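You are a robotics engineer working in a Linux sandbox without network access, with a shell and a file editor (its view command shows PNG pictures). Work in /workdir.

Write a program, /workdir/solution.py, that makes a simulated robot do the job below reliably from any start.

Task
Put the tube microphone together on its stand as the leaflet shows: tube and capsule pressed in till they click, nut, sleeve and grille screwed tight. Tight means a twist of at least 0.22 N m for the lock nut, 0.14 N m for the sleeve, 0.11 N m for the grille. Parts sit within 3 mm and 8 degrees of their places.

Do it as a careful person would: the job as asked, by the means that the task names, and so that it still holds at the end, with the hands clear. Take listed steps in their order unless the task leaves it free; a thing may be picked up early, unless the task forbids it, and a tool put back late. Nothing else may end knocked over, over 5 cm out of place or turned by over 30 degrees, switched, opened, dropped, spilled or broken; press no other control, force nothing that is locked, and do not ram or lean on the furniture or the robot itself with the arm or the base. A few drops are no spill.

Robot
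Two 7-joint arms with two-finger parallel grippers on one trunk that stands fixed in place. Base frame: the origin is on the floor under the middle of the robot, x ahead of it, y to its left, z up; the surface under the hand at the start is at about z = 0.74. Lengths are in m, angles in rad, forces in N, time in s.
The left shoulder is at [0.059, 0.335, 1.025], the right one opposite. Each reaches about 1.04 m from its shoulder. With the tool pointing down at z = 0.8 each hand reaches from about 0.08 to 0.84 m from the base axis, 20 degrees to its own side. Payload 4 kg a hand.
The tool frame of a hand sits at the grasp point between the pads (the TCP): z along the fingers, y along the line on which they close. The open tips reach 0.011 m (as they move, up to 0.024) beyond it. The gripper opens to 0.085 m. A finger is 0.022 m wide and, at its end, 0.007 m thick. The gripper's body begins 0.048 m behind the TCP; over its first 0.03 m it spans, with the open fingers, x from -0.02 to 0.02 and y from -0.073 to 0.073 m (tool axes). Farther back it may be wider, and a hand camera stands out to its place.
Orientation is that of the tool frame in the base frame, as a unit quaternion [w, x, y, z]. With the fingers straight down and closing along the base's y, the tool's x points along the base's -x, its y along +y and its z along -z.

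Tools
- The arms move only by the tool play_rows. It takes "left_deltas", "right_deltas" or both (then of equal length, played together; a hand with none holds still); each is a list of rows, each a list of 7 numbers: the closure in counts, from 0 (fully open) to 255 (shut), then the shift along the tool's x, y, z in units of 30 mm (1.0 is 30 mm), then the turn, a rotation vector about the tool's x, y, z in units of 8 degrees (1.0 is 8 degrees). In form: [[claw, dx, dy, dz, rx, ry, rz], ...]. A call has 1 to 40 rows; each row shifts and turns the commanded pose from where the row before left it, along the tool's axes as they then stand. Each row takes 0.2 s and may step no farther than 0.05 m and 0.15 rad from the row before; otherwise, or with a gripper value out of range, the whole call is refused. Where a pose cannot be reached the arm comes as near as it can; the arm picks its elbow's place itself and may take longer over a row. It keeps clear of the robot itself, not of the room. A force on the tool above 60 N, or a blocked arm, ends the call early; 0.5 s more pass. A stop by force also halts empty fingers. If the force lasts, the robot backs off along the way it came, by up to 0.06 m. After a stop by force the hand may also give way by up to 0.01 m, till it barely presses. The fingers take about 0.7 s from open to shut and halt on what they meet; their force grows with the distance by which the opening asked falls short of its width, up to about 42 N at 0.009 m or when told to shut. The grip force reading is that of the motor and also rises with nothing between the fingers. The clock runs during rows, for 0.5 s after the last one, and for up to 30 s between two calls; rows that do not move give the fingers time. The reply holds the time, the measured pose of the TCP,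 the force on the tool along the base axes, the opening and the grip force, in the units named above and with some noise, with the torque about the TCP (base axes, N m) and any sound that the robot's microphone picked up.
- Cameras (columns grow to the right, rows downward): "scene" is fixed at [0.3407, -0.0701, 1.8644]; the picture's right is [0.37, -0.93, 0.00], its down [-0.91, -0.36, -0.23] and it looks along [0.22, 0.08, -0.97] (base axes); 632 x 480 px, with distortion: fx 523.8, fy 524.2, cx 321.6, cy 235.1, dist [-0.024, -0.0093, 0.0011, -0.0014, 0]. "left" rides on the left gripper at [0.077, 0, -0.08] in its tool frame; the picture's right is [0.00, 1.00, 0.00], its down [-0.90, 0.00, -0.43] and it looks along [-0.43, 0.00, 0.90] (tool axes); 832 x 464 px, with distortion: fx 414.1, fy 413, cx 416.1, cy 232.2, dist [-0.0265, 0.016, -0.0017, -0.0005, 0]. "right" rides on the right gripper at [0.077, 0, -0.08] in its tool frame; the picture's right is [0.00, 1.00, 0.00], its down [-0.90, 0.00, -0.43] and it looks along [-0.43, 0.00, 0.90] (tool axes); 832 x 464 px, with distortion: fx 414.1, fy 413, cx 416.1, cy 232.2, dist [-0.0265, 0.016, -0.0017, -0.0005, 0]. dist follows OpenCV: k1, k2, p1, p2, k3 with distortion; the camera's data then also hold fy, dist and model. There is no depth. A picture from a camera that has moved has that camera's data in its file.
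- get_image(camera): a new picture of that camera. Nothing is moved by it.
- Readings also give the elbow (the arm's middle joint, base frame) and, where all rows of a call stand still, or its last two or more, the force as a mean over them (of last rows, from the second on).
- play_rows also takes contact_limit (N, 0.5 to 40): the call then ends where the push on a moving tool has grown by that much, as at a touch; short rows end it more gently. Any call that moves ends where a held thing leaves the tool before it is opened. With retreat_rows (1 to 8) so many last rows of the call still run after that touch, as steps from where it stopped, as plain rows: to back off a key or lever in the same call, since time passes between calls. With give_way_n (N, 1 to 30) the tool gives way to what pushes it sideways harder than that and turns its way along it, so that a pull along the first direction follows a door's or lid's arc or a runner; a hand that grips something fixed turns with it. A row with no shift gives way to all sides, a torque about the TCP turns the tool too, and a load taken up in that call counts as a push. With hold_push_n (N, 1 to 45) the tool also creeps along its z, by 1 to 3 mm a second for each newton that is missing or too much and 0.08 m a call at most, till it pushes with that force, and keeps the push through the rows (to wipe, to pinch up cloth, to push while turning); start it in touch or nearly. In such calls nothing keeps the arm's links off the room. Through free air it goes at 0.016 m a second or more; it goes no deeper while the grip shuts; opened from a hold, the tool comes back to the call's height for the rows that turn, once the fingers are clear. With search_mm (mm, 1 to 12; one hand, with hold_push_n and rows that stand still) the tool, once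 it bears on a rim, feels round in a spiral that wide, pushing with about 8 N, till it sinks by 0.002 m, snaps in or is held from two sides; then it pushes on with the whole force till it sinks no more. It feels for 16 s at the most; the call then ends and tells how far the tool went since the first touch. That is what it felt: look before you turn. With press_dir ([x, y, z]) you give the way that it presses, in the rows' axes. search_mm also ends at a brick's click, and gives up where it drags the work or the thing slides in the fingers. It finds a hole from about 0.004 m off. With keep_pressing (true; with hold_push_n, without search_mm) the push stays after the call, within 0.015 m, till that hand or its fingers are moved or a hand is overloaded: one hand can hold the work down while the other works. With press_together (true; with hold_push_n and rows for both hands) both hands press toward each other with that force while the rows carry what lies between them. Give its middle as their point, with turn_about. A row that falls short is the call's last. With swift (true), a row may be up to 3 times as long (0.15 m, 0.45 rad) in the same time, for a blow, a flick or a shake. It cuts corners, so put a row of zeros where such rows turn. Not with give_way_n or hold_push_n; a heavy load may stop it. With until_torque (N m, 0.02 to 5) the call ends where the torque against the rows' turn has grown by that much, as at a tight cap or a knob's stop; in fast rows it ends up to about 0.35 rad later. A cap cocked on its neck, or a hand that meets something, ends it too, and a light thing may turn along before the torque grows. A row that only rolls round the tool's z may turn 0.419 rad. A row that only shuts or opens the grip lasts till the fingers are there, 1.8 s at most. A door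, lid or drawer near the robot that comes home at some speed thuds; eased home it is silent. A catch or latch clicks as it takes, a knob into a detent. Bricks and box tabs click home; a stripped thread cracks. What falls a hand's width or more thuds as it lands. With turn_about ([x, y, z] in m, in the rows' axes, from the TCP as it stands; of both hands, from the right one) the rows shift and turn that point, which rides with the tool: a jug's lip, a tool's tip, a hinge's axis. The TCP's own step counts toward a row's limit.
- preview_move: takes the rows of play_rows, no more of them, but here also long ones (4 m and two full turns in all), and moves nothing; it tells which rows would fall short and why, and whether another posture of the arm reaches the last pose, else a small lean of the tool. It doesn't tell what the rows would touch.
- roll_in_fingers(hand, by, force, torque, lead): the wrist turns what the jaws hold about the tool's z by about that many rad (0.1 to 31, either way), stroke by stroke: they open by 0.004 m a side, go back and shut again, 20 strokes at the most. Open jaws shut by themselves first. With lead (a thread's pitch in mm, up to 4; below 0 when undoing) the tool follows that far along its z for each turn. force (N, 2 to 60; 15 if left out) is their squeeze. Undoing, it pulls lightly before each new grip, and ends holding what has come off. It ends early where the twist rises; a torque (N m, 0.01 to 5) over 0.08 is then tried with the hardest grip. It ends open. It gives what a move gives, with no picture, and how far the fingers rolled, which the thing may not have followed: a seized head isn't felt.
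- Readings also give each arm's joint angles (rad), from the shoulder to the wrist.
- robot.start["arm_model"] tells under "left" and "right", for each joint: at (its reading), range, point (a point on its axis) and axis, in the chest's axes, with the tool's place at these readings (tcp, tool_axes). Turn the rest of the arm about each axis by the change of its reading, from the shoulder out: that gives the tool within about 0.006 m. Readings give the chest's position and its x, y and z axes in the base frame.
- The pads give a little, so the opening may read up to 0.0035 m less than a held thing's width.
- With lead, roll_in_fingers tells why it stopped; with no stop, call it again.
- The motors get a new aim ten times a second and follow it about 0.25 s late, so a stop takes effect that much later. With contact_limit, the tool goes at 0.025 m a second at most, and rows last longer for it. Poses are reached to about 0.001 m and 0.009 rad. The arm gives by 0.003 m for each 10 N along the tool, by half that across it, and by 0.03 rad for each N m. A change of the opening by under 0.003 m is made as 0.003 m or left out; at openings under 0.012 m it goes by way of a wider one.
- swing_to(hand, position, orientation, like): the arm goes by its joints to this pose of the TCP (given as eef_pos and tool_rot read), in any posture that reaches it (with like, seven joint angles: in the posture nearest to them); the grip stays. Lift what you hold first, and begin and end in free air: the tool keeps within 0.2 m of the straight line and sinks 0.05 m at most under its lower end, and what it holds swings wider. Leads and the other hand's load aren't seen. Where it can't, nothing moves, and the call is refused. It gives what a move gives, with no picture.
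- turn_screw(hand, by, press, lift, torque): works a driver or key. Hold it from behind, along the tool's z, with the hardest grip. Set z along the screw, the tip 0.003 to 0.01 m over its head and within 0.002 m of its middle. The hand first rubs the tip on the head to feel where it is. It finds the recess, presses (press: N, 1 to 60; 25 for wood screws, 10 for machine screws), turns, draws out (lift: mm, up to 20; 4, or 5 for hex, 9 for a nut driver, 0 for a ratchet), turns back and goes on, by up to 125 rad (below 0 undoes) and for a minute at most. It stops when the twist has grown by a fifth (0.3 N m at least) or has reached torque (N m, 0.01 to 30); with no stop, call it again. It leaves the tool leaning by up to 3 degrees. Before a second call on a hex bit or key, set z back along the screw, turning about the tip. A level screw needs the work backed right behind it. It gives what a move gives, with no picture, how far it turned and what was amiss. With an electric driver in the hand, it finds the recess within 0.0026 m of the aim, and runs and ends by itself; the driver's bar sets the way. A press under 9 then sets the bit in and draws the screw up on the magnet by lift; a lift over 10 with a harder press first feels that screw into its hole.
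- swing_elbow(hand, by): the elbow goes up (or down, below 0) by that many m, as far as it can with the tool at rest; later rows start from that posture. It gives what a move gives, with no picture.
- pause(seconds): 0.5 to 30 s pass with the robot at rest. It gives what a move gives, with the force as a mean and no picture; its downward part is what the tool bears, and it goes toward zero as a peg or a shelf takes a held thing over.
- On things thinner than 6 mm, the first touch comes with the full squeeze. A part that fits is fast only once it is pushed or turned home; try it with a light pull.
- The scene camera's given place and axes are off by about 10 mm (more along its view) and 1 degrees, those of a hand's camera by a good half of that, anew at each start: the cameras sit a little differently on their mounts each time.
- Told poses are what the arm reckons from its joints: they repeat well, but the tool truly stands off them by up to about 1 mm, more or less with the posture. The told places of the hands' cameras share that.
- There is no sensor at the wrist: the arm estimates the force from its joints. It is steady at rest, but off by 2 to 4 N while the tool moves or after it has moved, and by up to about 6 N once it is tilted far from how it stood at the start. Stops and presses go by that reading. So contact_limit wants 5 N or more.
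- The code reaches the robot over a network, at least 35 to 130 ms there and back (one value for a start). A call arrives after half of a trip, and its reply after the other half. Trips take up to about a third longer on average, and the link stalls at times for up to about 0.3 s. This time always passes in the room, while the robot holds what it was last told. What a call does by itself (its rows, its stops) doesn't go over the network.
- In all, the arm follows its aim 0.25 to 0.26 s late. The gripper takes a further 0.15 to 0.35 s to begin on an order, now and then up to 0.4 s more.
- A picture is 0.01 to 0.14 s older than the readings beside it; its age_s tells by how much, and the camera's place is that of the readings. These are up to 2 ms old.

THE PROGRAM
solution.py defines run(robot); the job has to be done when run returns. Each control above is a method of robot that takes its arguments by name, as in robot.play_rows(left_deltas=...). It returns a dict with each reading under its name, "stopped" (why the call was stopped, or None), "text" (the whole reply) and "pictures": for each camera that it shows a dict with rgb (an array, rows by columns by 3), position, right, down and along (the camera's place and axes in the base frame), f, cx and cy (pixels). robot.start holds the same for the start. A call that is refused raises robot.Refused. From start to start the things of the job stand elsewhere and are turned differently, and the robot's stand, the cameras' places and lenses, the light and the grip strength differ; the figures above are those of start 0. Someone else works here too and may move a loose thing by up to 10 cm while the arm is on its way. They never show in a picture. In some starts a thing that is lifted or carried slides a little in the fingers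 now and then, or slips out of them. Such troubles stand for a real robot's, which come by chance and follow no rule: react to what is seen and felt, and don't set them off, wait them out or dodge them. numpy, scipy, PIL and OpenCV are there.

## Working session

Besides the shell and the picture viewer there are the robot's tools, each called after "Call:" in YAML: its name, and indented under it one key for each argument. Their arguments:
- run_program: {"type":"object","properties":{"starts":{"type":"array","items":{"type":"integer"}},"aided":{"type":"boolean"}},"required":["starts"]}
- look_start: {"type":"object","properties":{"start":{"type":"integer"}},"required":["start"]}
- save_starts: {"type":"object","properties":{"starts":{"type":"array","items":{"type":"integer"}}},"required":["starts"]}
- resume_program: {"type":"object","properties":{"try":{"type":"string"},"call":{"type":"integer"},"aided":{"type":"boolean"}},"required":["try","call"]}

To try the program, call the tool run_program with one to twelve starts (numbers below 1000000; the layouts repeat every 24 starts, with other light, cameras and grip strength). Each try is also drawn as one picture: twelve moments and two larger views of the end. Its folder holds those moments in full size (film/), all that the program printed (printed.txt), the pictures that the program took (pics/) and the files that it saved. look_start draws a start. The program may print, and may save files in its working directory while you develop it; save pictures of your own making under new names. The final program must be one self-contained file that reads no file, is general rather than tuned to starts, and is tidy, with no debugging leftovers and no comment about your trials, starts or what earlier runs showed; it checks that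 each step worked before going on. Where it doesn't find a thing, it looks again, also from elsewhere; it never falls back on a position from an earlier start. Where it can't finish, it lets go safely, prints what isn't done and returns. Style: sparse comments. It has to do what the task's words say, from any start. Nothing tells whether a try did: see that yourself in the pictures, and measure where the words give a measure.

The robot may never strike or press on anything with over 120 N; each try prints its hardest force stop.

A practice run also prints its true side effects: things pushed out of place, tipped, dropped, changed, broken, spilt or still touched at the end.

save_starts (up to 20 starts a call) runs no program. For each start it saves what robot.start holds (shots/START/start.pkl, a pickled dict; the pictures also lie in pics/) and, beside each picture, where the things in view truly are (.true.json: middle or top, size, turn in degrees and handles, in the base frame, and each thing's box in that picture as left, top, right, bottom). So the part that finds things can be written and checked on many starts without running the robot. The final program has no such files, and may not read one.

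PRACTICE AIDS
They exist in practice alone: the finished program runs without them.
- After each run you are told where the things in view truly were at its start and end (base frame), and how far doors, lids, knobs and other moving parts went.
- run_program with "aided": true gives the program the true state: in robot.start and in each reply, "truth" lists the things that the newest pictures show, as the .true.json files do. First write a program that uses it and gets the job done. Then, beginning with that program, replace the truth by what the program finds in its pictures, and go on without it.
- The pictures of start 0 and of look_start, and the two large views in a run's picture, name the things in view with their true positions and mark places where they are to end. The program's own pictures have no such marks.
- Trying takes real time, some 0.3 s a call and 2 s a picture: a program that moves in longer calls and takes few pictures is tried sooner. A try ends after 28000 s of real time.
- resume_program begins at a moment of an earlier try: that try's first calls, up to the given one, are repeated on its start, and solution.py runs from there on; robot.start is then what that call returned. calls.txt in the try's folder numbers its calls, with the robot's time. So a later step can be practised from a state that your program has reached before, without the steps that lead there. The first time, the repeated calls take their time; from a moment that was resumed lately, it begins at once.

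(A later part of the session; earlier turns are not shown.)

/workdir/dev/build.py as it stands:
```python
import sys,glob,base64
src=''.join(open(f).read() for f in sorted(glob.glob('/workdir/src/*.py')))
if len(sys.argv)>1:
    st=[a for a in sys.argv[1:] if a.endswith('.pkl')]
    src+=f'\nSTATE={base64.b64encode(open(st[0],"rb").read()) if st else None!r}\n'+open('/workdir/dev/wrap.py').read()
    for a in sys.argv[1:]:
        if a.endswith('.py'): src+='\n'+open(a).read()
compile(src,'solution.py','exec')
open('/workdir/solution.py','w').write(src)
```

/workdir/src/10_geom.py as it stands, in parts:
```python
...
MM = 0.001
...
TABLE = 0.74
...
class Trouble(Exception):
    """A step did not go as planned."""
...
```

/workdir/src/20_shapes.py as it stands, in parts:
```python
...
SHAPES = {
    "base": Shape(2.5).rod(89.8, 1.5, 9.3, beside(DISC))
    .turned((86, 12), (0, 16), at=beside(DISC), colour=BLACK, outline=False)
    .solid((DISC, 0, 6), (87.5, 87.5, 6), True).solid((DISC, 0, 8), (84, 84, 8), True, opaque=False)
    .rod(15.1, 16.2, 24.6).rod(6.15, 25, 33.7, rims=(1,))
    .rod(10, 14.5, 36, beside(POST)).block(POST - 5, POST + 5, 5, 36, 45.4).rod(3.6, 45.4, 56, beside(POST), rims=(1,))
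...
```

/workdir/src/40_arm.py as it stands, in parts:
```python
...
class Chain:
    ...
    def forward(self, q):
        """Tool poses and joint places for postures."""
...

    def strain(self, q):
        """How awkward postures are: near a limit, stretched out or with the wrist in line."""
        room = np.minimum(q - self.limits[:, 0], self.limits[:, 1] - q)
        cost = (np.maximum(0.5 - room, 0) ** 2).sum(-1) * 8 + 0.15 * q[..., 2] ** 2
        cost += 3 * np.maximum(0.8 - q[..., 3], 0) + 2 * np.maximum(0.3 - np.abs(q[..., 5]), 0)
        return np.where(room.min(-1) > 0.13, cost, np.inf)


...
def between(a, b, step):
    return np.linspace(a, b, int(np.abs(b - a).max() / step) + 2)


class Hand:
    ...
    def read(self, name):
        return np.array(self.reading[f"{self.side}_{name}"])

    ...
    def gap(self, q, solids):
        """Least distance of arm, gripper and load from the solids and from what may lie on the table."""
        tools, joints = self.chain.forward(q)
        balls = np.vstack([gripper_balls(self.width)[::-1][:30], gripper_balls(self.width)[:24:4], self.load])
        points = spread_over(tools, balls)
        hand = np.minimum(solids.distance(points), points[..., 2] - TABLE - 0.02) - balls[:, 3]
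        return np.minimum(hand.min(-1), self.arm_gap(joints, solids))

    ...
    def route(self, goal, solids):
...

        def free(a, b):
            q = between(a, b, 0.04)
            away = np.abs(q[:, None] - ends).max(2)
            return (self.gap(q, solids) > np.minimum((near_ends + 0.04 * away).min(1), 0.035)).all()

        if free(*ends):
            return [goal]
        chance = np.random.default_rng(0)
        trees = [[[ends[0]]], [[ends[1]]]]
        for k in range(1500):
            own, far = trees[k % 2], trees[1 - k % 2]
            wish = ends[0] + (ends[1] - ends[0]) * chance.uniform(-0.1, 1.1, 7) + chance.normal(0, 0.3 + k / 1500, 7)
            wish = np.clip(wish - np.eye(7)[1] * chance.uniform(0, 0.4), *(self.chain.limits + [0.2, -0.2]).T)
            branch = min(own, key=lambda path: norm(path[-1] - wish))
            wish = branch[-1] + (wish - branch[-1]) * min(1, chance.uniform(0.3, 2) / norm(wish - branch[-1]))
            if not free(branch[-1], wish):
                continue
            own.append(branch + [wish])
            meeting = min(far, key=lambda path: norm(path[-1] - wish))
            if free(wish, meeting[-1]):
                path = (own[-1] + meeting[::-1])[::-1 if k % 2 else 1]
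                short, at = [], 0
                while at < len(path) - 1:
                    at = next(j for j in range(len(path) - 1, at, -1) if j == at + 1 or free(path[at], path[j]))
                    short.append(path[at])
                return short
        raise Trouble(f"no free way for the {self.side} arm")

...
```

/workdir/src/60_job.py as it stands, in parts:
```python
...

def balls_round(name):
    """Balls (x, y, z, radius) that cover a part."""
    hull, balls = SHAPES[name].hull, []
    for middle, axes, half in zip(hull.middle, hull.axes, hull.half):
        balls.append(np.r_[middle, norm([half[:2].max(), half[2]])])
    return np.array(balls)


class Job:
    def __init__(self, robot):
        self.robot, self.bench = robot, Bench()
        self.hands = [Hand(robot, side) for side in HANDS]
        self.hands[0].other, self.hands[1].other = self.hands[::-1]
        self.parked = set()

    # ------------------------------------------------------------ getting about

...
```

View /workdir/runs/011_start18/film.png

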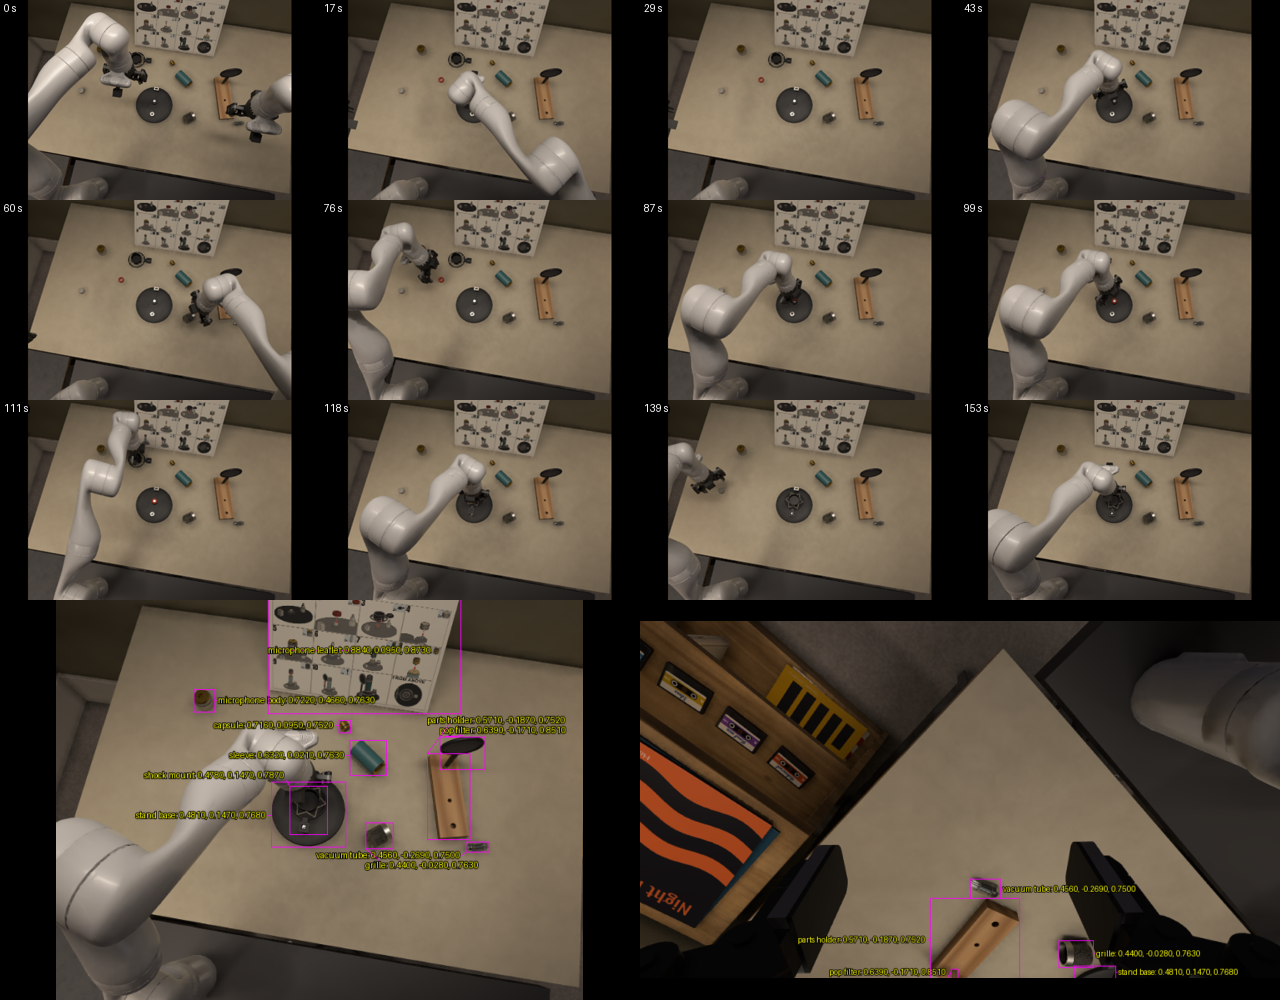

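```bash
cd /workdir; python3 - <<'E'
p='src/40_arm.py'; s=open(p).read()
s=s.replace('''    def strain(self, q):''','''    def bent(self, q, places):
        """Postures near the given ones that bring the TCP to the places."""
        for _ in range(6):
            tools = self.forward(q[:, None] + np.vstack([np.zeros(7), 1e-4 * np.eye(7)]))[0][..., :3, 3]
            slope = (tools[:, 1:] - tools[:, :1]) / 1e-4
            pull = np.linalg.solve(slope.swapaxes(1, 2) @ slope + 1e-3 * np.eye(3), (places - tools[:, 0])[..., None])
            q = np.clip(q + np.clip((slope @ pull)[..., 0], -0.4, 0.4), *(self.limits + [0.15, -0.15]).T)
        return q

    def strain(self, q):''')
a=s.index("        def free(a, b):"); b=s.index("        chance = np.random")
s=s[:a]+'''        def free(a, b):
            q = between(a, b, 0.04)
            away = np.abs(q[:, None] - ends).max(2)
            return (self.gap(q, solids) > np.minimum((near_ends + 0.04 * away).min(1), 0.025)).all()

        def shortened(path):
            short, at = [], 0
            while at < len(path) - 1:
                at = next(j for j in range(len(path) - 1, at, -1) if j == at + 1 or free(path[at], path[j]))
                short.append(path[at])
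            return short

        if free(*ends):
            return [goal]
        shares = np.array([0.06, 0.28, 0.5, 0.72, 0.94])[:, None]
        a, b = self.chain.forward(ends)[0][:, :3, 3]
        for lift, back in sorted(itertools.product((0, 0.025, 0.05, 0.08, 0.12, 0.18), (0, 0.06, 0.12)), key=sum):
            places = a + (b - a) * shares + Z * lift - X * back * np.sin(np.pi * shares)
            path = [ends[0], *self.chain.bent(ends[0] + (ends[1] - ends[0]) * shares, places), goal]
            if all(map(free, path, path[1:])):
                return shortened(path)
'''+s[b:]
a=s.index("                path = (own[-1] + meeting"); b=s.index('        raise Trouble(f"no free way')
s=s[:a]+"                return shortened((own[-1] + meeting[::-1])[::-1 if k % 2 else 1])\n"+s[b:]
s=s.replace("points[..., 2] - TABLE - 0.02) - balls[:, 3]","points[..., 2] - TABLE - 0.005) - balls[:, 3]")
open(p,'w').write(s)
p='src/60_job.py'; s=open(p).read()
a=s.index('def balls_round'); b=s.index('class Job')
s=s[:a]+'''def balls_on(name):
    """Small balls (x, y, z, radius) spread over a part's surface."""
    points = np.vstack([SHAPES[name].edges, SHAPES[name].skin])[:, :3]
    points = points[np.unique(np.round(points / 0.02), axis=0, return_index=True)[1]]
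    return np.c_[points, np.full(len(points), 4 * MM)]


'''+s[b:].replace('balls_round','balls_on')
open(p,'w').write(s)
E
python3 dev/build.py runs/011_start18/state_072_done_mount.pkl dev/seeds.py dev/exp4.py
```

```text
(no output)
```

Call:
resume_program:
  try: "011_start18"
  call: 72
  aided: true

```text
start 18: the program crashed; ended at 425 s after 72 calls; force stops 0; side effects: mc tube is still touched; picture: runs/012_start18/film.png
truly, at the start (base frame, m): stand base middle [0.481, 0.147, 0.768], turned 90.0 degrees; rubber ring middle [0.583, 0.336, 0.745], turned -36.0 degrees; shock mount middle [0.707, 0.264, 0.751], turned -177.0 degrees; microphone body middle [0.722, 0.466, 0.763], turned 0.0 degrees; pop filter middle [0.639, -0.171, 0.851], turned -77.0 degrees; lock nut middle [0.492, 0.519, 0.749], turned 47.0 degrees; vacuum tube middle [0.456, -0.269, 0.75], turned -164.0 degrees; sleeve middle [0.632, 0.021, 0.763], turned -127.0 degrees; capsule middle [0.716, 0.095, 0.752], turned 42.0 degrees; grille middle [0.44, -0.028, 0.763], turned 126.0 degrees; parts holder middle [0.571, -0.187, 0.752], turned -77.0 degrees
truly, at the end (base frame, m): stand base middle [0.482, 0.147, 0.768], turned 90.0 degrees; shock mount middle [0.479, 0.147, 0.787], turned 90.0 degrees; microphone body middle [0.498, 0.151, 0.816], turned -32.0 degrees; pop filter middle [0.639, -0.171, 0.851], turned -77.0 degrees; lock nut middle [0.43, 0.146, 0.797], turned 10.0 degrees; vacuum tube middle [0.472, -0.156, 0.821], turned -160.0 degrees; sleeve middle [0.632, 0.021, 0.763], turned -127.0 degrees; capsule middle [0.716, 0.095, 0.752], turned 42.0 degrees; grille middle [0.44, -0.028, 0.763], turned 126.0 degrees; parts holder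 middle [0.571, -0.187, 0.752], turned -77.0 degrees
8] ['the left tool went since the first touch: [0.0046, 0.0054, -0.0064]', 'stopped in row 3 (left hand): it sank and bears again, or is held from two sides; the commanded pose is now the measured one']
seen body [-0.2  0.1 36. ] z=[-0.002 -0.     1.   ] hx=0.0 0.09
TRUTH stand base [0.482, 0.147, 0.768] yaw 90.0 tilt 0 ft [0.74, 0.796]; microphone body [0.498, 0.151, 0.816] yaw -32.0 tilt 17 ft [0.787, 0.845];
checkpoint done_body at call 132
== tube 4.32 right 90
held [-33.    0.1  16.7] z=[ 1.    -0.003 -0.001] hx=-88.0 0.0204
Traceback (most recent call last):
  File "solution.py", line 747, in swing
    reply = self.call("swing_to", hand=self.side, position=place.tolist(), like=posture.tolist(),
  File "solution.py", line 649, in call
    self.reading = self.other.reading = getattr(self.robot, control)(**arguments)
                                        ~~~~~~~~~~~~~~~~~~~~~~~~~~~~^^^^^^^^^^^^^
  File "solution.py", line 1159, in call
    try: r = getattr(self._r, name)(**k)
             ~~~~~~~~~~~~~~~~~~~~~~^^^^^
Refused: it found no way there; nothing moved

During handling of the above exception, another exception occurred:

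Traceback (most recent call last):
  File "solution.py", line 1290, in run
    tool = job.hover(hand, name, place, rise)
  File "solution.py", line 1122, in hover
    self.go(hand, raised(move.tool, rise), move.posture)
    ~~~~~~~^^^^^^^^^^^^^^^^^^^^^^^^^^^^^^^^^^^^^^^^^^^^^
  File "solution.py", line 1050, in go
    hand.travel(tool, posture, self.obstacles(hand))
    ~~~~~~~~~~~^^^^^^^^^^^^^^^^^^^^^^^^^^^^^^^^^^^^^
  File "solution.py", line 765, in travel
    self.swing(pose if b is corners[-1] and at == len(q) - 1 else tools[at], q[at])
    ~~~~~~~~~~^^^^^^^^^^^^^^^^^^^^^^^^^^^^^^^^^^^^^^^^^^^^^^^^^^^^^^^^^^^^^^^^^^^^^
  File "solution.py", line 750, in swing
    raise Trouble(f"the {self.side} arm cannot swing there: {refusal}")
<run_path>.Trouble: the right arm cannot swing there: it found no way there; nothing moved
```

```bash
cd /workdir && ls && wc -l src/*.py dev/*.py && cat src/10_geom.py src/20_shapes.py
```

```text
dev
pics
runs
shots
solution.py
src
start0
tab.py
   128 src/10_geom.py
   158 src/20_shapes.py
   194 src/30_vision.py
   341 src/40_arm.py
   194 src/50_plan.py
   131 src/60_job.py
    45 dev/ba0.py
    16 dev/ba1.py
    53 dev/base0.py
     9 dev/build.py
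    37 dev/common.py
    44 dev/dims.py
    29 dev/exp1.py
    28 dev/exp2.py
    15 dev/exp3.py
    57 dev/exp4.py
    30 dev/fitdims.py
    59 dev/kin0.py
    13 dev/mont.py
     8 dev/ov.py
    28 dev/prof.py
    22 dev/rect.py
    20 dev/seeds.py
     9 dev/t_cal.py
     8 dev/t_ik.py
     7 dev/t_truth.py
    18 dev/truth.py
    72 dev/wrap.py
  1773 total
"""Puts the tube microphone together on its stand, in the order of the leaflet."""
import copy
import itertools

import cv2
import numpy as np
from scipy.spatial.transform import Rotation

MM = 0.001
DEG = np.pi / 180
TABLE = 0.74
HANDS = ("left", "right")
X, Y, Z = np.eye(3)


class Trouble(Exception):
    """A step did not go as planned."""


# ---------------------------------------------------------------- geometry

def norm(v):
    return np.linalg.norm(v, axis=-1)


def unit(v):
    v = np.asarray(v, float)
    return v / np.maximum(norm(v)[..., None], 1e-12)


def turn(vector):
    return Rotation.from_rotvec(vector).as_matrix()


def turn_of(matrix):
    return Rotation.from_matrix(matrix).as_rotvec()


def frame(place=(0, 0, 0), axes=np.eye(3)):
    pose = np.eye(4)
    pose[:3, :3], pose[:3, 3] = axes, place
    return pose


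def spin(axis, angle):
    return frame(axes=turn(axis * angle))


def inv(pose):
    return frame(-pose[:3, :3].T @ pose[:3, 3], pose[:3, :3].T)


def apply(pose, points):
    return np.asarray(points) @ pose[:3, :3].T + pose[:3, 3]


def shifted(pose, by):
    return frame(pose[:3, 3] + by, pose[:3, :3])


def apart(a, b):
    """Distance and angle between two poses."""
    return norm(a[:3, 3] - b[:3, 3]), norm(turn_of(a[:3, :3].T @ b[:3, :3]))


def nudge(step):
    return frame(step[:3], turn(step[3:]))


def part_way(a, b, share):
    change = inv(a) @ b
    return a @ nudge(share * np.r_[change[:3, 3], turn_of(change[:3, :3])])


def heading(v):
    return np.arctan2(v[1], v[0])


class Solids:
    """Boxes and cylinders; a row holds the middle, the axes, the half sizes and whether it is round."""

    def __init__(self, rows=()):
        self.rows = np.reshape(rows, (-1, 16))
        self.middle, self.half = self.rows[:, :3], self.rows[:, 12:15]
        self.axes, self.round = self.rows[:, 3:12].reshape(-1, 3, 3), self.rows[:, 15] > 0

    @staticmethod
    def one(pose, half, is_round=False):
        return Solids(np.r_[pose[:3, 3], pose[:3, :3].ravel(), half, is_round])

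    def __add__(self, other):
        return Solids(np.vstack([self.rows, other.rows]))

    def at(self, pose):
        return Solids(np.c_[apply(pose, self.middle), (pose[:3, :3] @ self.axes).reshape(-1, 9), self.rows[:, 12:]])

    def local(self, points):
        return (points[None] - self.middle[:, None]) @ self.axes

    def distance(self, points):
        flat = points.reshape(-1, 3)
        best = np.full(len(flat), 1.0)
        for middle, axes, half, is_round in zip(self.middle, self.axes, self.half, self.round):
            q = np.abs((flat - middle) @ axes)
            if is_round:
                q[:, 0], q[:, 1] = np.hypot(q[:, 0], q[:, 1]), -1
            q -= half
            out = np.maximum(q, 0)
            deep = np.minimum(np.maximum(np.maximum(q[:, 0], q[:, 1]), q[:, 2]), 0)
            best = np.minimum(best, np.sqrt(np.einsum("ij,ij->i", out, out)) + deep)
        return best.reshape(points.shape[:-1])

    def hide(self, points, eye, grow=0.0):
        """Which points have a solid between them and the eye."""
        if not len(self.rows) or not len(points):
            return np.zeros(len(points), bool)
        start = self.local(points)
        way = self.local(eye[None]) - start + 1e-12
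        half = np.maximum(self.half + grow, 1e-5)[:, None]
        t0, t1 = (-half - start) / way, (half - start) / way
        enter, leave = np.minimum(t0, t1).max(2), np.maximum(t0, t1).min(2)
        a, b = (way[..., :2] ** 2).sum(2), (way * start)[..., :2].sum(2)
        root = b * b - a * ((start[..., :2] ** 2).sum(2) - half[..., 0] ** 2)
        width = np.sqrt(np.maximum(root, 0))
        enter = np.where(self.round[:, None], np.maximum(enter, (-b - width) / a), enter)
        leave = np.where(self.round[:, None], np.minimum(leave, (-b + width) / a), leave)
        return (np.maximum(enter, 0) < np.minimum(leave, 1)).any(0)


# ---------------------------------------------------------------- shapes of the things (sizes in mm)

class Shape:
    """Sharp edges, curved skin, coloured spots and solids of a thing in its own frame."""

    def __init__(self, step=2.0):
        self.step = step
        self.edges, self.skin, self.spots = np.zeros((0, 6)), np.zeros((0, 6)), np.zeros((0, 7))
        self.solids, self.hull = Solids(), Solids()

    def _add(self, name, points, ways, at, *extra):
        rows = np.c_[apply(at, points.reshape(-1, 3) * MM), ways.reshape(-1, 3) @ at[:3, :3].T]
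        rows = np.c_[rows, np.tile(extra, (len(rows), 1))]
        setattr(self, name, np.vstack([getattr(self, name), rows]))
        return self

    def join(self, other, at):
        for name in ("edges", "skin", "spots"):
            rows = getattr(other, name)
            rows = np.c_[apply(at, rows[:, :3]), rows[:, 3:6] @ at[:3, :3].T, rows[:, 6:]]
            setattr(self, name, np.vstack([getattr(self, name), rows]))
        self.solids += other.solids.at(at)
        self.hull += other.hull.at(at)
        return self

    def _along(self, a, b, step=None):
        a, b = np.array(a, float), np.array(b, float)
        count = max(1, round(norm(b - a) / (step or self.step)))
        return a + (np.arange(count)[:, None] + 0.5) / count * (b - a)

    def _round(self, count):
        angle = np.arange(count) * 2 * np.pi / count
        return np.c_[np.cos(angle), np.sin(angle), np.zeros(count)]

    def solid(self, middle, half, is_round=False, at=np.eye(4), opaque=True):
        piece = Solids.one(at @ frame(np.array(middle) * MM), np.array(half) * MM, is_round)
        self.hull += piece
        if opaque:
            self.solids += piece
        return self

    def circle(self, r, z, at=np.eye(4)):
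        out = self._round(max(12, round(2 * np.pi * r / self.step)))
        return self._add("edges", out * r + Z * z, np.cross(Z, out), at)

    def line(self, *corners, at=np.eye(4)):
        for a, b in zip(corners, corners[1:]):
            points = self._along(a, b)
            self._add("edges", points, np.tile(unit(np.subtract(b, a)), (len(points), 1)), at)
        return self

    def rectangle(self, x0, x1, y, z, at=np.eye(4)):
        return self.line((x0, -y, z), (x1, -y, z), (x1, y, z), (x0, y, z), (x0, -y, z), at=at)

    def turned(self, *profile, at=np.eye(4), colour=None, outline=True):
        """The surface swept by a profile of (r, z) points that runs with the outside to its right."""
        for a, b in zip(profile, profile[1:]):
            dr, dz = unit(np.subtract(b, a))
            for r, z in self._along(a, b) if outline and abs(dz) > 0.05 else ():
                out = self._round(60)
                self._add("skin", out * r + Z * z, out * dz - Z * dr, at)
            for r, z in self._along(a, b, 2 * self.step) if colour is not None else ():
                out = self._round(max(4, round(np.pi * r / self.step)))
                self._add("spots", out * r + Z * z, out * dz - Z * dr, at, colour)
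        return self

    def rod(self, r, z0, z1, at=np.eye(4), colour=None, rims=(0, 1), opaque=True):
        for k in rims:
            self.circle(r, (z0, z1)[k], at)
        self.turned((r, z0), (r, z1), at=at, colour=colour)
        return self.solid((0, 0, (z0 + z1) / 2), (r, r, (z1 - z0) / 2), True, at, opaque)

    def face(self, r0, r1, z, colour, at=np.eye(4)):
        """A flat ring; it faces up where r0 > r1."""
        return self.turned((r0, z), (r1, z), at=at, colour=colour)

    def block(self, x0, x1, y, z0, z1, at=np.eye(4), colour=None):
        self.rectangle(x0, x1, y, z0, at).rectangle(x0, x1, y, z1, at)
        for a, b in itertools.product((x0, x1), (-y, y)):
            self.line((a, b, z0), (a, b, z1), at=at)
        if colour is not None:
            for a in self._along([x0], [x1], 2 * self.step)[:, 0]:
                points = self._along((a, -y, z1), (a, y, z1), 2 * self.step)
                self._add("spots", points, np.tile(Z, (len(points), 1)), at, colour)
        return self.solid(((x0 + x1) / 2, 0, (z0 + z1) / 2), ((x1 - x0) / 2, y, (z1 - z0) / 2), at=at)

    def bend(self, r, z, radius, first, last, at=np.eye(4), colour=None):
        """A rounded rim: an arc about (r, z), swept round the axis."""
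        angle = np.linspace(first, last, round((last - first) / 9) + 1) * DEG
        count = max(24, round(2 * np.pi * (r + radius) / self.step))
        out = self._round(count)
        for k, a in enumerate(angle):
            normal = (out * np.cos(a) + Z * np.sin(a)) @ turn(Z * k * 2.4)
            self._add("skin", (out * r + Z * z) @ turn(Z * k * 2.4) + normal * radius, normal, at)
        profile = np.c_[r + radius * np.cos(angle), z + radius * np.sin(angle)][::5]
        return self.turned(*profile, at=at, colour=colour, outline=False)


def beside(x):
    return frame((x * MM, 0, 0))


BLACK, GREY, BRASS, TEAL, RED, WOOD, PAPER = range(7)
POST, SOCKET, DISC = 65, -61, 13
SCREEN = frame((0, 0, 0.1657), turn(Y * 90 * DEG))
BOARD = spin(Y, -63 * DEG)

SHAPES = {
    "base": Shape(2.5).rod(89.8, 1.5, 9.3, beside(DISC))
    .turned((86, 12), (0, 16), at=beside(DISC), colour=BLACK, outline=False)
    .solid((DISC, 0, 6), (87.5, 87.5, 6), True).solid((DISC, 0, 8), (84, 84, 8), True, opaque=False)
    .rod(15.1, 16.2, 24.6).rod(6.15, 25, 33.7, rims=(1,))
    .rod(10, 14.5, 36, beside(POST)).block(POST - 5, POST + 5, 5, 36, 45.4).rod(3.6, 45.4, 56, beside(POST), rims=(1,))
    .block(SOCKET - 7.7, SOCKET + 7.7, 11.7, 15.3, 39).rectangle(SOCKET - 3.6, SOCKET + 3.6, 6.7, 39),
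    "ring": Shape(1.5).rod(14.35, 0.4, 8.9, colour=RED).circle(7.4, 9.8).circle(7.4, 0.2)
    .face(14, 7.4, 10, RED).face(7.4, 14, 0, RED).solid((0, 0, 5), (13, 13, 5), True),
    "mount": Shape().rod(26.8, 0, 25.2, colour=BLACK).circle(25.2, 25.2).face(26, 0, 25.2, BLACK).face(0, 26, 0, BLACK)
    .bend(41.8, 2.7, 2.8, -180, 180, colour=BLACK).solid((0, 0, 4.5), (45, 45, 4.5), True, opaque=False)
    .block(POST - 12.7, POST + 12.7, 12.8, 0, 11.5, colour=BLACK).rectangle(POST - 5.9, POST + 5.9, 5.9, 11.5)
    .rectangle(POST - 5.9, POST + 5.9, 5.9, 0).block(41, POST - 12.7, 6.7, 0, 11.5),
    "nut": Shape(1.5).rod(13.9, 0.5, 16, rims=(0,)).circle(13.05, 17.7).solid((0, 0, 16.5), (13, 13, 1.2), True),
    "body": Shape().rod(23, 0, 29.4).rod(23, 29.4, 33.1, colour=BLACK, rims=(1,)).rod(23, 33.1, 35.3, rims=(1,))
    .rod(19.5, 36.9, 43.5, colour=BRASS).circle(18.2, 45.6).circle(6.6, 45.6).face(18, 7, 46, BRASS)
    .solid((0, 0, 40), (17.5, 17.5, 5.6), True),
    "tube": Shape(1.5).rod(5.2, 0, 15, rims=(), opaque=False).rod(10.4, 9.5, 46, rims=(0,), opaque=False)
    .rod(5.8, 16, 38.7, colour=GREY).turned((10, 45.7), (7, 52.7), colour=GREY).circle(10.2, 45.7).circle(7, 52.7)
    .solid((0, 0, 51), (7, 7, 6), True, opaque=False),
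    "sleeve": Shape().rod(22.9, 0.1, 77.3, colour=TEAL).circle(20, 0).rod(19.5, 78, 84.2, colour=BRASS, rims=(1,))
    .circle(18.2, 86).circle(4.3, 86).face(18, 5, 86, BRASS).solid((0, 0, 82), (17.5, 17.5, 4), True),
    "capsule": Shape(1.5).rod(3.65, 0.5, 6, rims=(0,)).rod(11.95, 7.4, 19.6, colour=BRASS).rod(11.95, 19.6, 22.6, rims=(1,))
    .rod(11.95, 22.6, 28.1, colour=BRASS, rims=(1,)).face(4, 11, 6, BRASS),
    "grille": Shape().rod(23, 0.1, 12.2).circle(20.3, 0.1).rod(22.7, 12.2, 39.7, colour=GREY, rims=())
    .bend(4.5, 39.7, 18.2, 0, 90, colour=GREY).solid((0, 0, 46), (17, 17, 7), True)
    .solid((0, 0, 50), (14, 14, 8), True, opaque=False),
    "filter": Shape(3).block(-3, 3, 6.1, 0, 41).rod(6.2, 41, 120, colour=BLACK, rims=(0,))
    .bend(42.9, 0, 4.1, -180, 180, SCREEN).face(40, 0, 0, BLACK, SCREEN).face(0, 40, 0, BLACK, SCREEN)
    .solid((0, 0, 0), (44, 44, 1), True, SCREEN).solid((0, 0, 0), (47, 47, 4), True, SCREEN, opaque=False),
    "holder": Shape(4).block(-175, 35, 35, 0, 24, colour=WOOD).circle(6.8, 24, beside(-148))
    .circle(4.7, 24, beside(-85)),
    "leaflet": Shape(8).block(0, 297, 210, -4, 0, BOARD, PAPER).solid((140, 0, 60), (60, 210, 60), opaque=False),
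}


def fingertip(width):
    """How far the tips reach beyond the TCP at an opening."""
    return 0.05715 * np.sqrt(1 - ((width / 2 - 0.005) / 0.05715) ** 2) - 0.0322


def pads(width):
    """The edges of the finger pads in the tool frame."""
    shape, tip = Shape(1.5), fingertip(width) / MM
    for side in (1, -1):
        inner, outer, root = side * (width / MM / 2 + 0.3), side * (width / MM / 2 + 6.7), tip - 37.5
        shape.line((11, outer, tip - 16), (11, outer, tip - 5)).line((11, inner, root), (11, outer, root))
        shape.line((-11, inner, root + 3), (-11, inner, tip - 5)).line((-6, inner, tip), (6, inner, tip))
    return shape
```

```bash
cd /workdir && cat src/30_vision.py
```

```text
# ---------------------------------------------------------------- seeing

def lookup(image, uv):
    uv = np.asarray(uv, np.float32)
    flat = uv.reshape(-1, 2)
    padded = np.zeros(((len(flat) // 1000 + 1) * 1000, 2), np.float32)
    padded[:len(flat)] = flat
    values = cv2.remap(image, padded.reshape(-1, 1000, 2), None, cv2.INTER_LINEAR)
    return values.reshape(len(padded), -1)[:len(flat)].reshape(uv.shape[:-1] + image.shape[2:])


def blur(image, sigma):
    return cv2.GaussianBlur(image, (0, 0), sigma)


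def gradients(image):
    gx, gy = (cv2.Sobel(image, cv2.CV_32F, k, 1 - k, scale=1 / 8) for k in (1, 0))
    return (gx * gx).mean(2), (gy * gy).mean(2), (gx * gy).mean(2)


def doubled(normal):
    return np.c_[normal[:, 0] ** 2 - normal[:, 1] ** 2, 2 * normal[:, 0] * normal[:, 1]]


class View:
    """A picture with its camera's pose and a map of its sharp edges."""

    def __init__(self, picture, mount=np.eye(4), blockers=Solids()):
        axes = np.array([picture["right"], picture["down"], picture["along"]]).T
        self.told = frame(picture["position"], turn(turn_of(axes)))
        self.mount, self.blockers = mount, blockers
        self.focal = np.array([picture["f"], picture.get("fy", picture["f"])])
        self.centre = np.array([picture["cx"], picture["cy"]])
        self.lens = np.array(picture.get("dist", np.zeros(5)), float)
        self.rgb = blur(picture["rgb"].astype(np.float32), 0.7)
        self.size = np.array(self.rgb.shape[1::-1])
        xx, yy, xy = gradients(self.rgb)
        broad = gradients(blur(self.rgb, 2.5))
        self.noise = max(float(np.median(np.sqrt(xx + yy))), 0.3)
        sharp = np.maximum(np.sqrt(xx + yy) - np.sqrt(broad[0] + broad[1]), 0)
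        self.edgy = sharp ** 2 / (sharp ** 2 + (2 * self.noise + 0.6) ** 2)
        # Edge directions as doubled angles, so that light-dark and dark-light count alike.
        self.field = np.dstack([xx - yy, 2 * xy]) * (self.edgy / (xx + yy + 1e-6))[..., None]
        self.blurred = {0: self.field}

    @property
    def pose(self):
        return self.told @ self.mount

    def soft_field(self, sigma):
        if sigma not in self.blurred:
            self.blurred[sigma] = blur(self.field, sigma) * np.hypot(1, sigma / 1.2).astype(np.float32)
        return self.blurred[sigma]

    def pixels(self, points):
        q = apply(inv(self.pose), points)
        a, b = (q[..., k] / np.maximum(q[..., 2], 1e-3) for k in (0, 1))
        k1, k2, p1, p2 = self.lens[:4]
        rr = np.minimum(a * a + b * b, 2)
        gain = 1 + k1 * rr + k2 * rr * rr
        return np.stack([a * gain + 2 * p1 * a * b + p2 * (rr + 2 * a * a),
                         b * gain + p1 * (rr + 2 * b * b) + 2 * p2 * a * b], -1) * self.focal + self.centre

    def inside(self, uv, border=4):
        return ((uv > border) & (uv < self.size - border)).all(-1)

    def visible(self, points, own, others):
        eye = self.pose[:3, 3]
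        keep = np.flatnonzero(self.inside(self.pixels(points)))
        for solids, grow in ((own, -0.4 * MM), (others, -0.2 * MM), (self.blockers, 1.0 * MM)):
            keep = keep[~solids.hide(points[keep], eye, grow)]
        return keep

    def outline(self, shape, pose, others=Solids()):
        """Visible edge points of a shape: place, pixel, normal in the picture and pixels moved per metre."""
        eye = apply(inv(pose), self.pose[:3, 3])
        sight = unit(shape.edges[:, :3] - eye)
        across = np.cross(shape.edges[:, 3:], sight)
        grazed = np.abs((unit(shape.skin[:, :3] - eye) * shape.skin[:, 3:]).sum(1)) < 0.055
        rows = np.vstack([np.c_[shape.edges[:, :3], unit(across)][norm(across) > 0.15], shape.skin[grazed]])
        points = apply(pose, rows[:, :3])
        keep = self.visible(points, shape.solids.at(pose), others)
        points, normal = points[keep], rows[keep, 3:] @ pose[:3, :3].T
        uv = self.pixels(points)
        slope = np.stack([self.pixels(points + 1e-5 * axis) - uv for axis in (X, Y, Z)], 1) / 1e-5
        run = np.einsum("ni,nik->nk", np.cross(normal, points - self.pose[:3, 3]), slope)
        return points, uv, unit(run[:, ::-1] * [1, -1]), slope

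    def nearest_edges(self, uv, normal, reach):
        """Signed distance in pixels to the likeliest edge along each normal, and how much it counts."""
        steps = np.arange(-np.ceil(reach * 2) - 3, np.ceil(reach * 2) + 4) / 2
        line = uv[:, None] + steps[:, None] * normal[:, None]
        side = normal[:, None, ::-1] * [1, -1]
        profile = sum(lookup(self.rgb, line + k * side) for k in (-1, 0, 1)) / 3
        rise = np.sqrt(((profile[:, 2:] - profile[:, :-2]) ** 2).mean(2))
        before, here, after = rise[:, :-2], rise[:, 1:-1], rise[:, 2:]
        where = steps[2:-2] + 0.25 * (before - after) / np.minimum(before - 2 * here + after, -1e-6)
        agree = np.maximum((lookup(self.field, line[:, 2:-2]) * doubled(normal)[:, None]).sum(2), 0) ** 2
        agree *= (here >= before) & (here > after)
        best = (agree * np.sqrt(here) * np.exp(-(steps[2:-2] / reach) ** 2)).argmax(1)
        rows = np.arange(len(uv))
        return np.clip(where[rows, best], -reach - 1, reach + 1), agree[rows, best]


def edge_terms(view, shape, pose, others, reach):
    """Edge misfits of a shape in a view, their weights, the points, and how a point's shift changes its misfit."""
    points, uv, normal, slope = view.outline(shape, pose, others)
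    misfit, weight = view.nearest_edges(uv, normal, reach)
    weight = weight / (1 + (misfit / (0.6 * reach)) ** 2) ** 2
    return misfit, weight, points, np.einsum("nik,nk->ni", slope, normal)


def levers(points, pull, about):
    """Change of each misfit for a shift along, and a turn about, the axes of a frame."""
    return np.c_[pull @ about[:3, :3], np.cross(points - about[:3, 3], pull) @ about[:3, :3]]


def refine(shape, pose, views, spread, about=None, others=Solids(), reaches=(3, 2, 2, 1.5, 1.5)):
    """Fits a pose to the edges. spread tells how far it may be off along and about the axes of a frame."""
    about = frame(pose[:3, 3]) if about is None else about
    spread = np.asarray(spread, float)
    first, step, support = inv(about) @ pose, np.zeros(6), 0.0
    for reach in reaches:
        terms = [edge_terms(view, shape, pose, others, reach) for view in views]
        misfit, weight, points, pull = (np.concatenate(column) for column in zip(*terms))
        lever = levers(points, pull, about @ frame(step[:3] * spread[:3])) * spread
        step += np.linalg.solve((lever.T * weight) @ lever + np.eye(6), (lever.T * weight) @ misfit - step)
        pose = about @ nudge(step * spread) @ first
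        support = weight.sum() / (len(weight) + 10)
    return pose, support


def grid(reach, step, axes=(X, Y)):
    line = np.arange(-round(reach / step), round(reach / step) + 1) * step
    return np.array(list(itertools.product(line, repeat=len(axes)))) @ np.array(axes)


def edge_scores(view, shape, pose, shifts, others, sigma, most=160):
    """For each shift of the pose, how well the picture's edges agree with the shape's, summed; and their count."""
    points, _, normal, _ = view.outline(shape, pose, others)
    pick = np.linspace(0, len(points) - 1, min(most, len(points))).astype(int)
    found = lookup(view.soft_field(sigma), view.pixels(points[pick] + shifts[:, None]))
    share = len(points) / max(len(pick), 1)
    return np.einsum("snk,nk->s", found, doubled(normal[pick])) * share, len(points)


def seek(shape, poses, views, shifts, others=Solids(), sigma=1.5, most=160):
    """The best of the poses with the best of the shifts, and its score."""
    scores = []
    for pose in poses:
        sums, counts = zip(*(edge_scores(view, shape, pose, shifts, others, sigma, most) for view in views))
        scores.append(sum(sums) / (sum(counts) + 10))
    k, j = np.unravel_index(np.argmax(scores), (len(poses), len(shifts)))
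    return shifted(poses[k], shifts[j]), scores[k][j]


def turned_about(pose, point, angles):
    return [frame(point) @ spin(Z, angle) @ frame(-point) @ pose for angle in angles]


def calibrate(views, base):
    """How a hand's camera truly sits, from its views of the open fingers and of the stand base."""
    shape, fingers = SHAPES["base"], pads(OPEN)
    bare = [copy.copy(view) for view in views]
    for view in bare:
        view.blockers = Solids()
    shifts = grid(16 * MM, 1.6 * MM, (X, Y, Z))
    scores = sum(edge_scores(view, fingers, view.tool, -shifts @ view.pose[:3, :3].T, Solids(), 3)[0] for view in bare)
    mount = views[0].mount @ frame(shifts[scores.argmax()])
    spread = np.r_[0.02, 0.02, 0.001, 2e-4, 2e-4, 0.2, 0.008, 0.008, 0.008, 0.012, 0.012, 0.012]
    for k, reach in enumerate((8, 5, 0, 8, 6, 4, 3, 2, 2, 1.5, 1.5)):
        for view in views + bare:
            view.mount = mount
        if not reach:
            base = seek(shape, [base], views, grid(0.036, 0.002), sigma=4)[0]
            middle = apply(base, X * DISC * MM)
            base = seek(shape, turned_about(base, middle, np.arange(120) * 3 * DEG), views, grid(0.002, 0.002),
                        sigma=3, most=600)[0]
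            continue
        normal = np.eye(12)
        right = np.r_[0, 0, TABLE - base[2, 3], np.cross(base[:3, 2], Z)[:2], 0, -mount[:3, 3], -turn_of(mount[:3, :3])]
        right, support = right / spread, []
        for view, thing, pose in [(v, fingers, v.tool) for v in bare] + [(v, shape, base) for v in views if k > 1]:
            misfit, weight, points, pull = edge_terms(view, thing, pose, Solids(), reach)
            support.append(weight.sum() / (len(weight) + 10))
            weight = weight if thing is shape else weight / len(views)
            lever = np.c_[levers(points, pull, frame(base[:3, 3])) * (thing is shape), -levers(points, pull, view.pose)]
            lever *= spread
            normal, right = normal + (lever.T * weight) @ lever, right + (lever.T * weight) @ misfit
        step = np.linalg.solve(normal, right) * spread
        base, mount = frame(base[:3, 3] + step[:3], turn(step[3:6]) @ base[:3, :3]), mount @ nudge(step[6:])
    return mount, base, min(support[len(views):])
```

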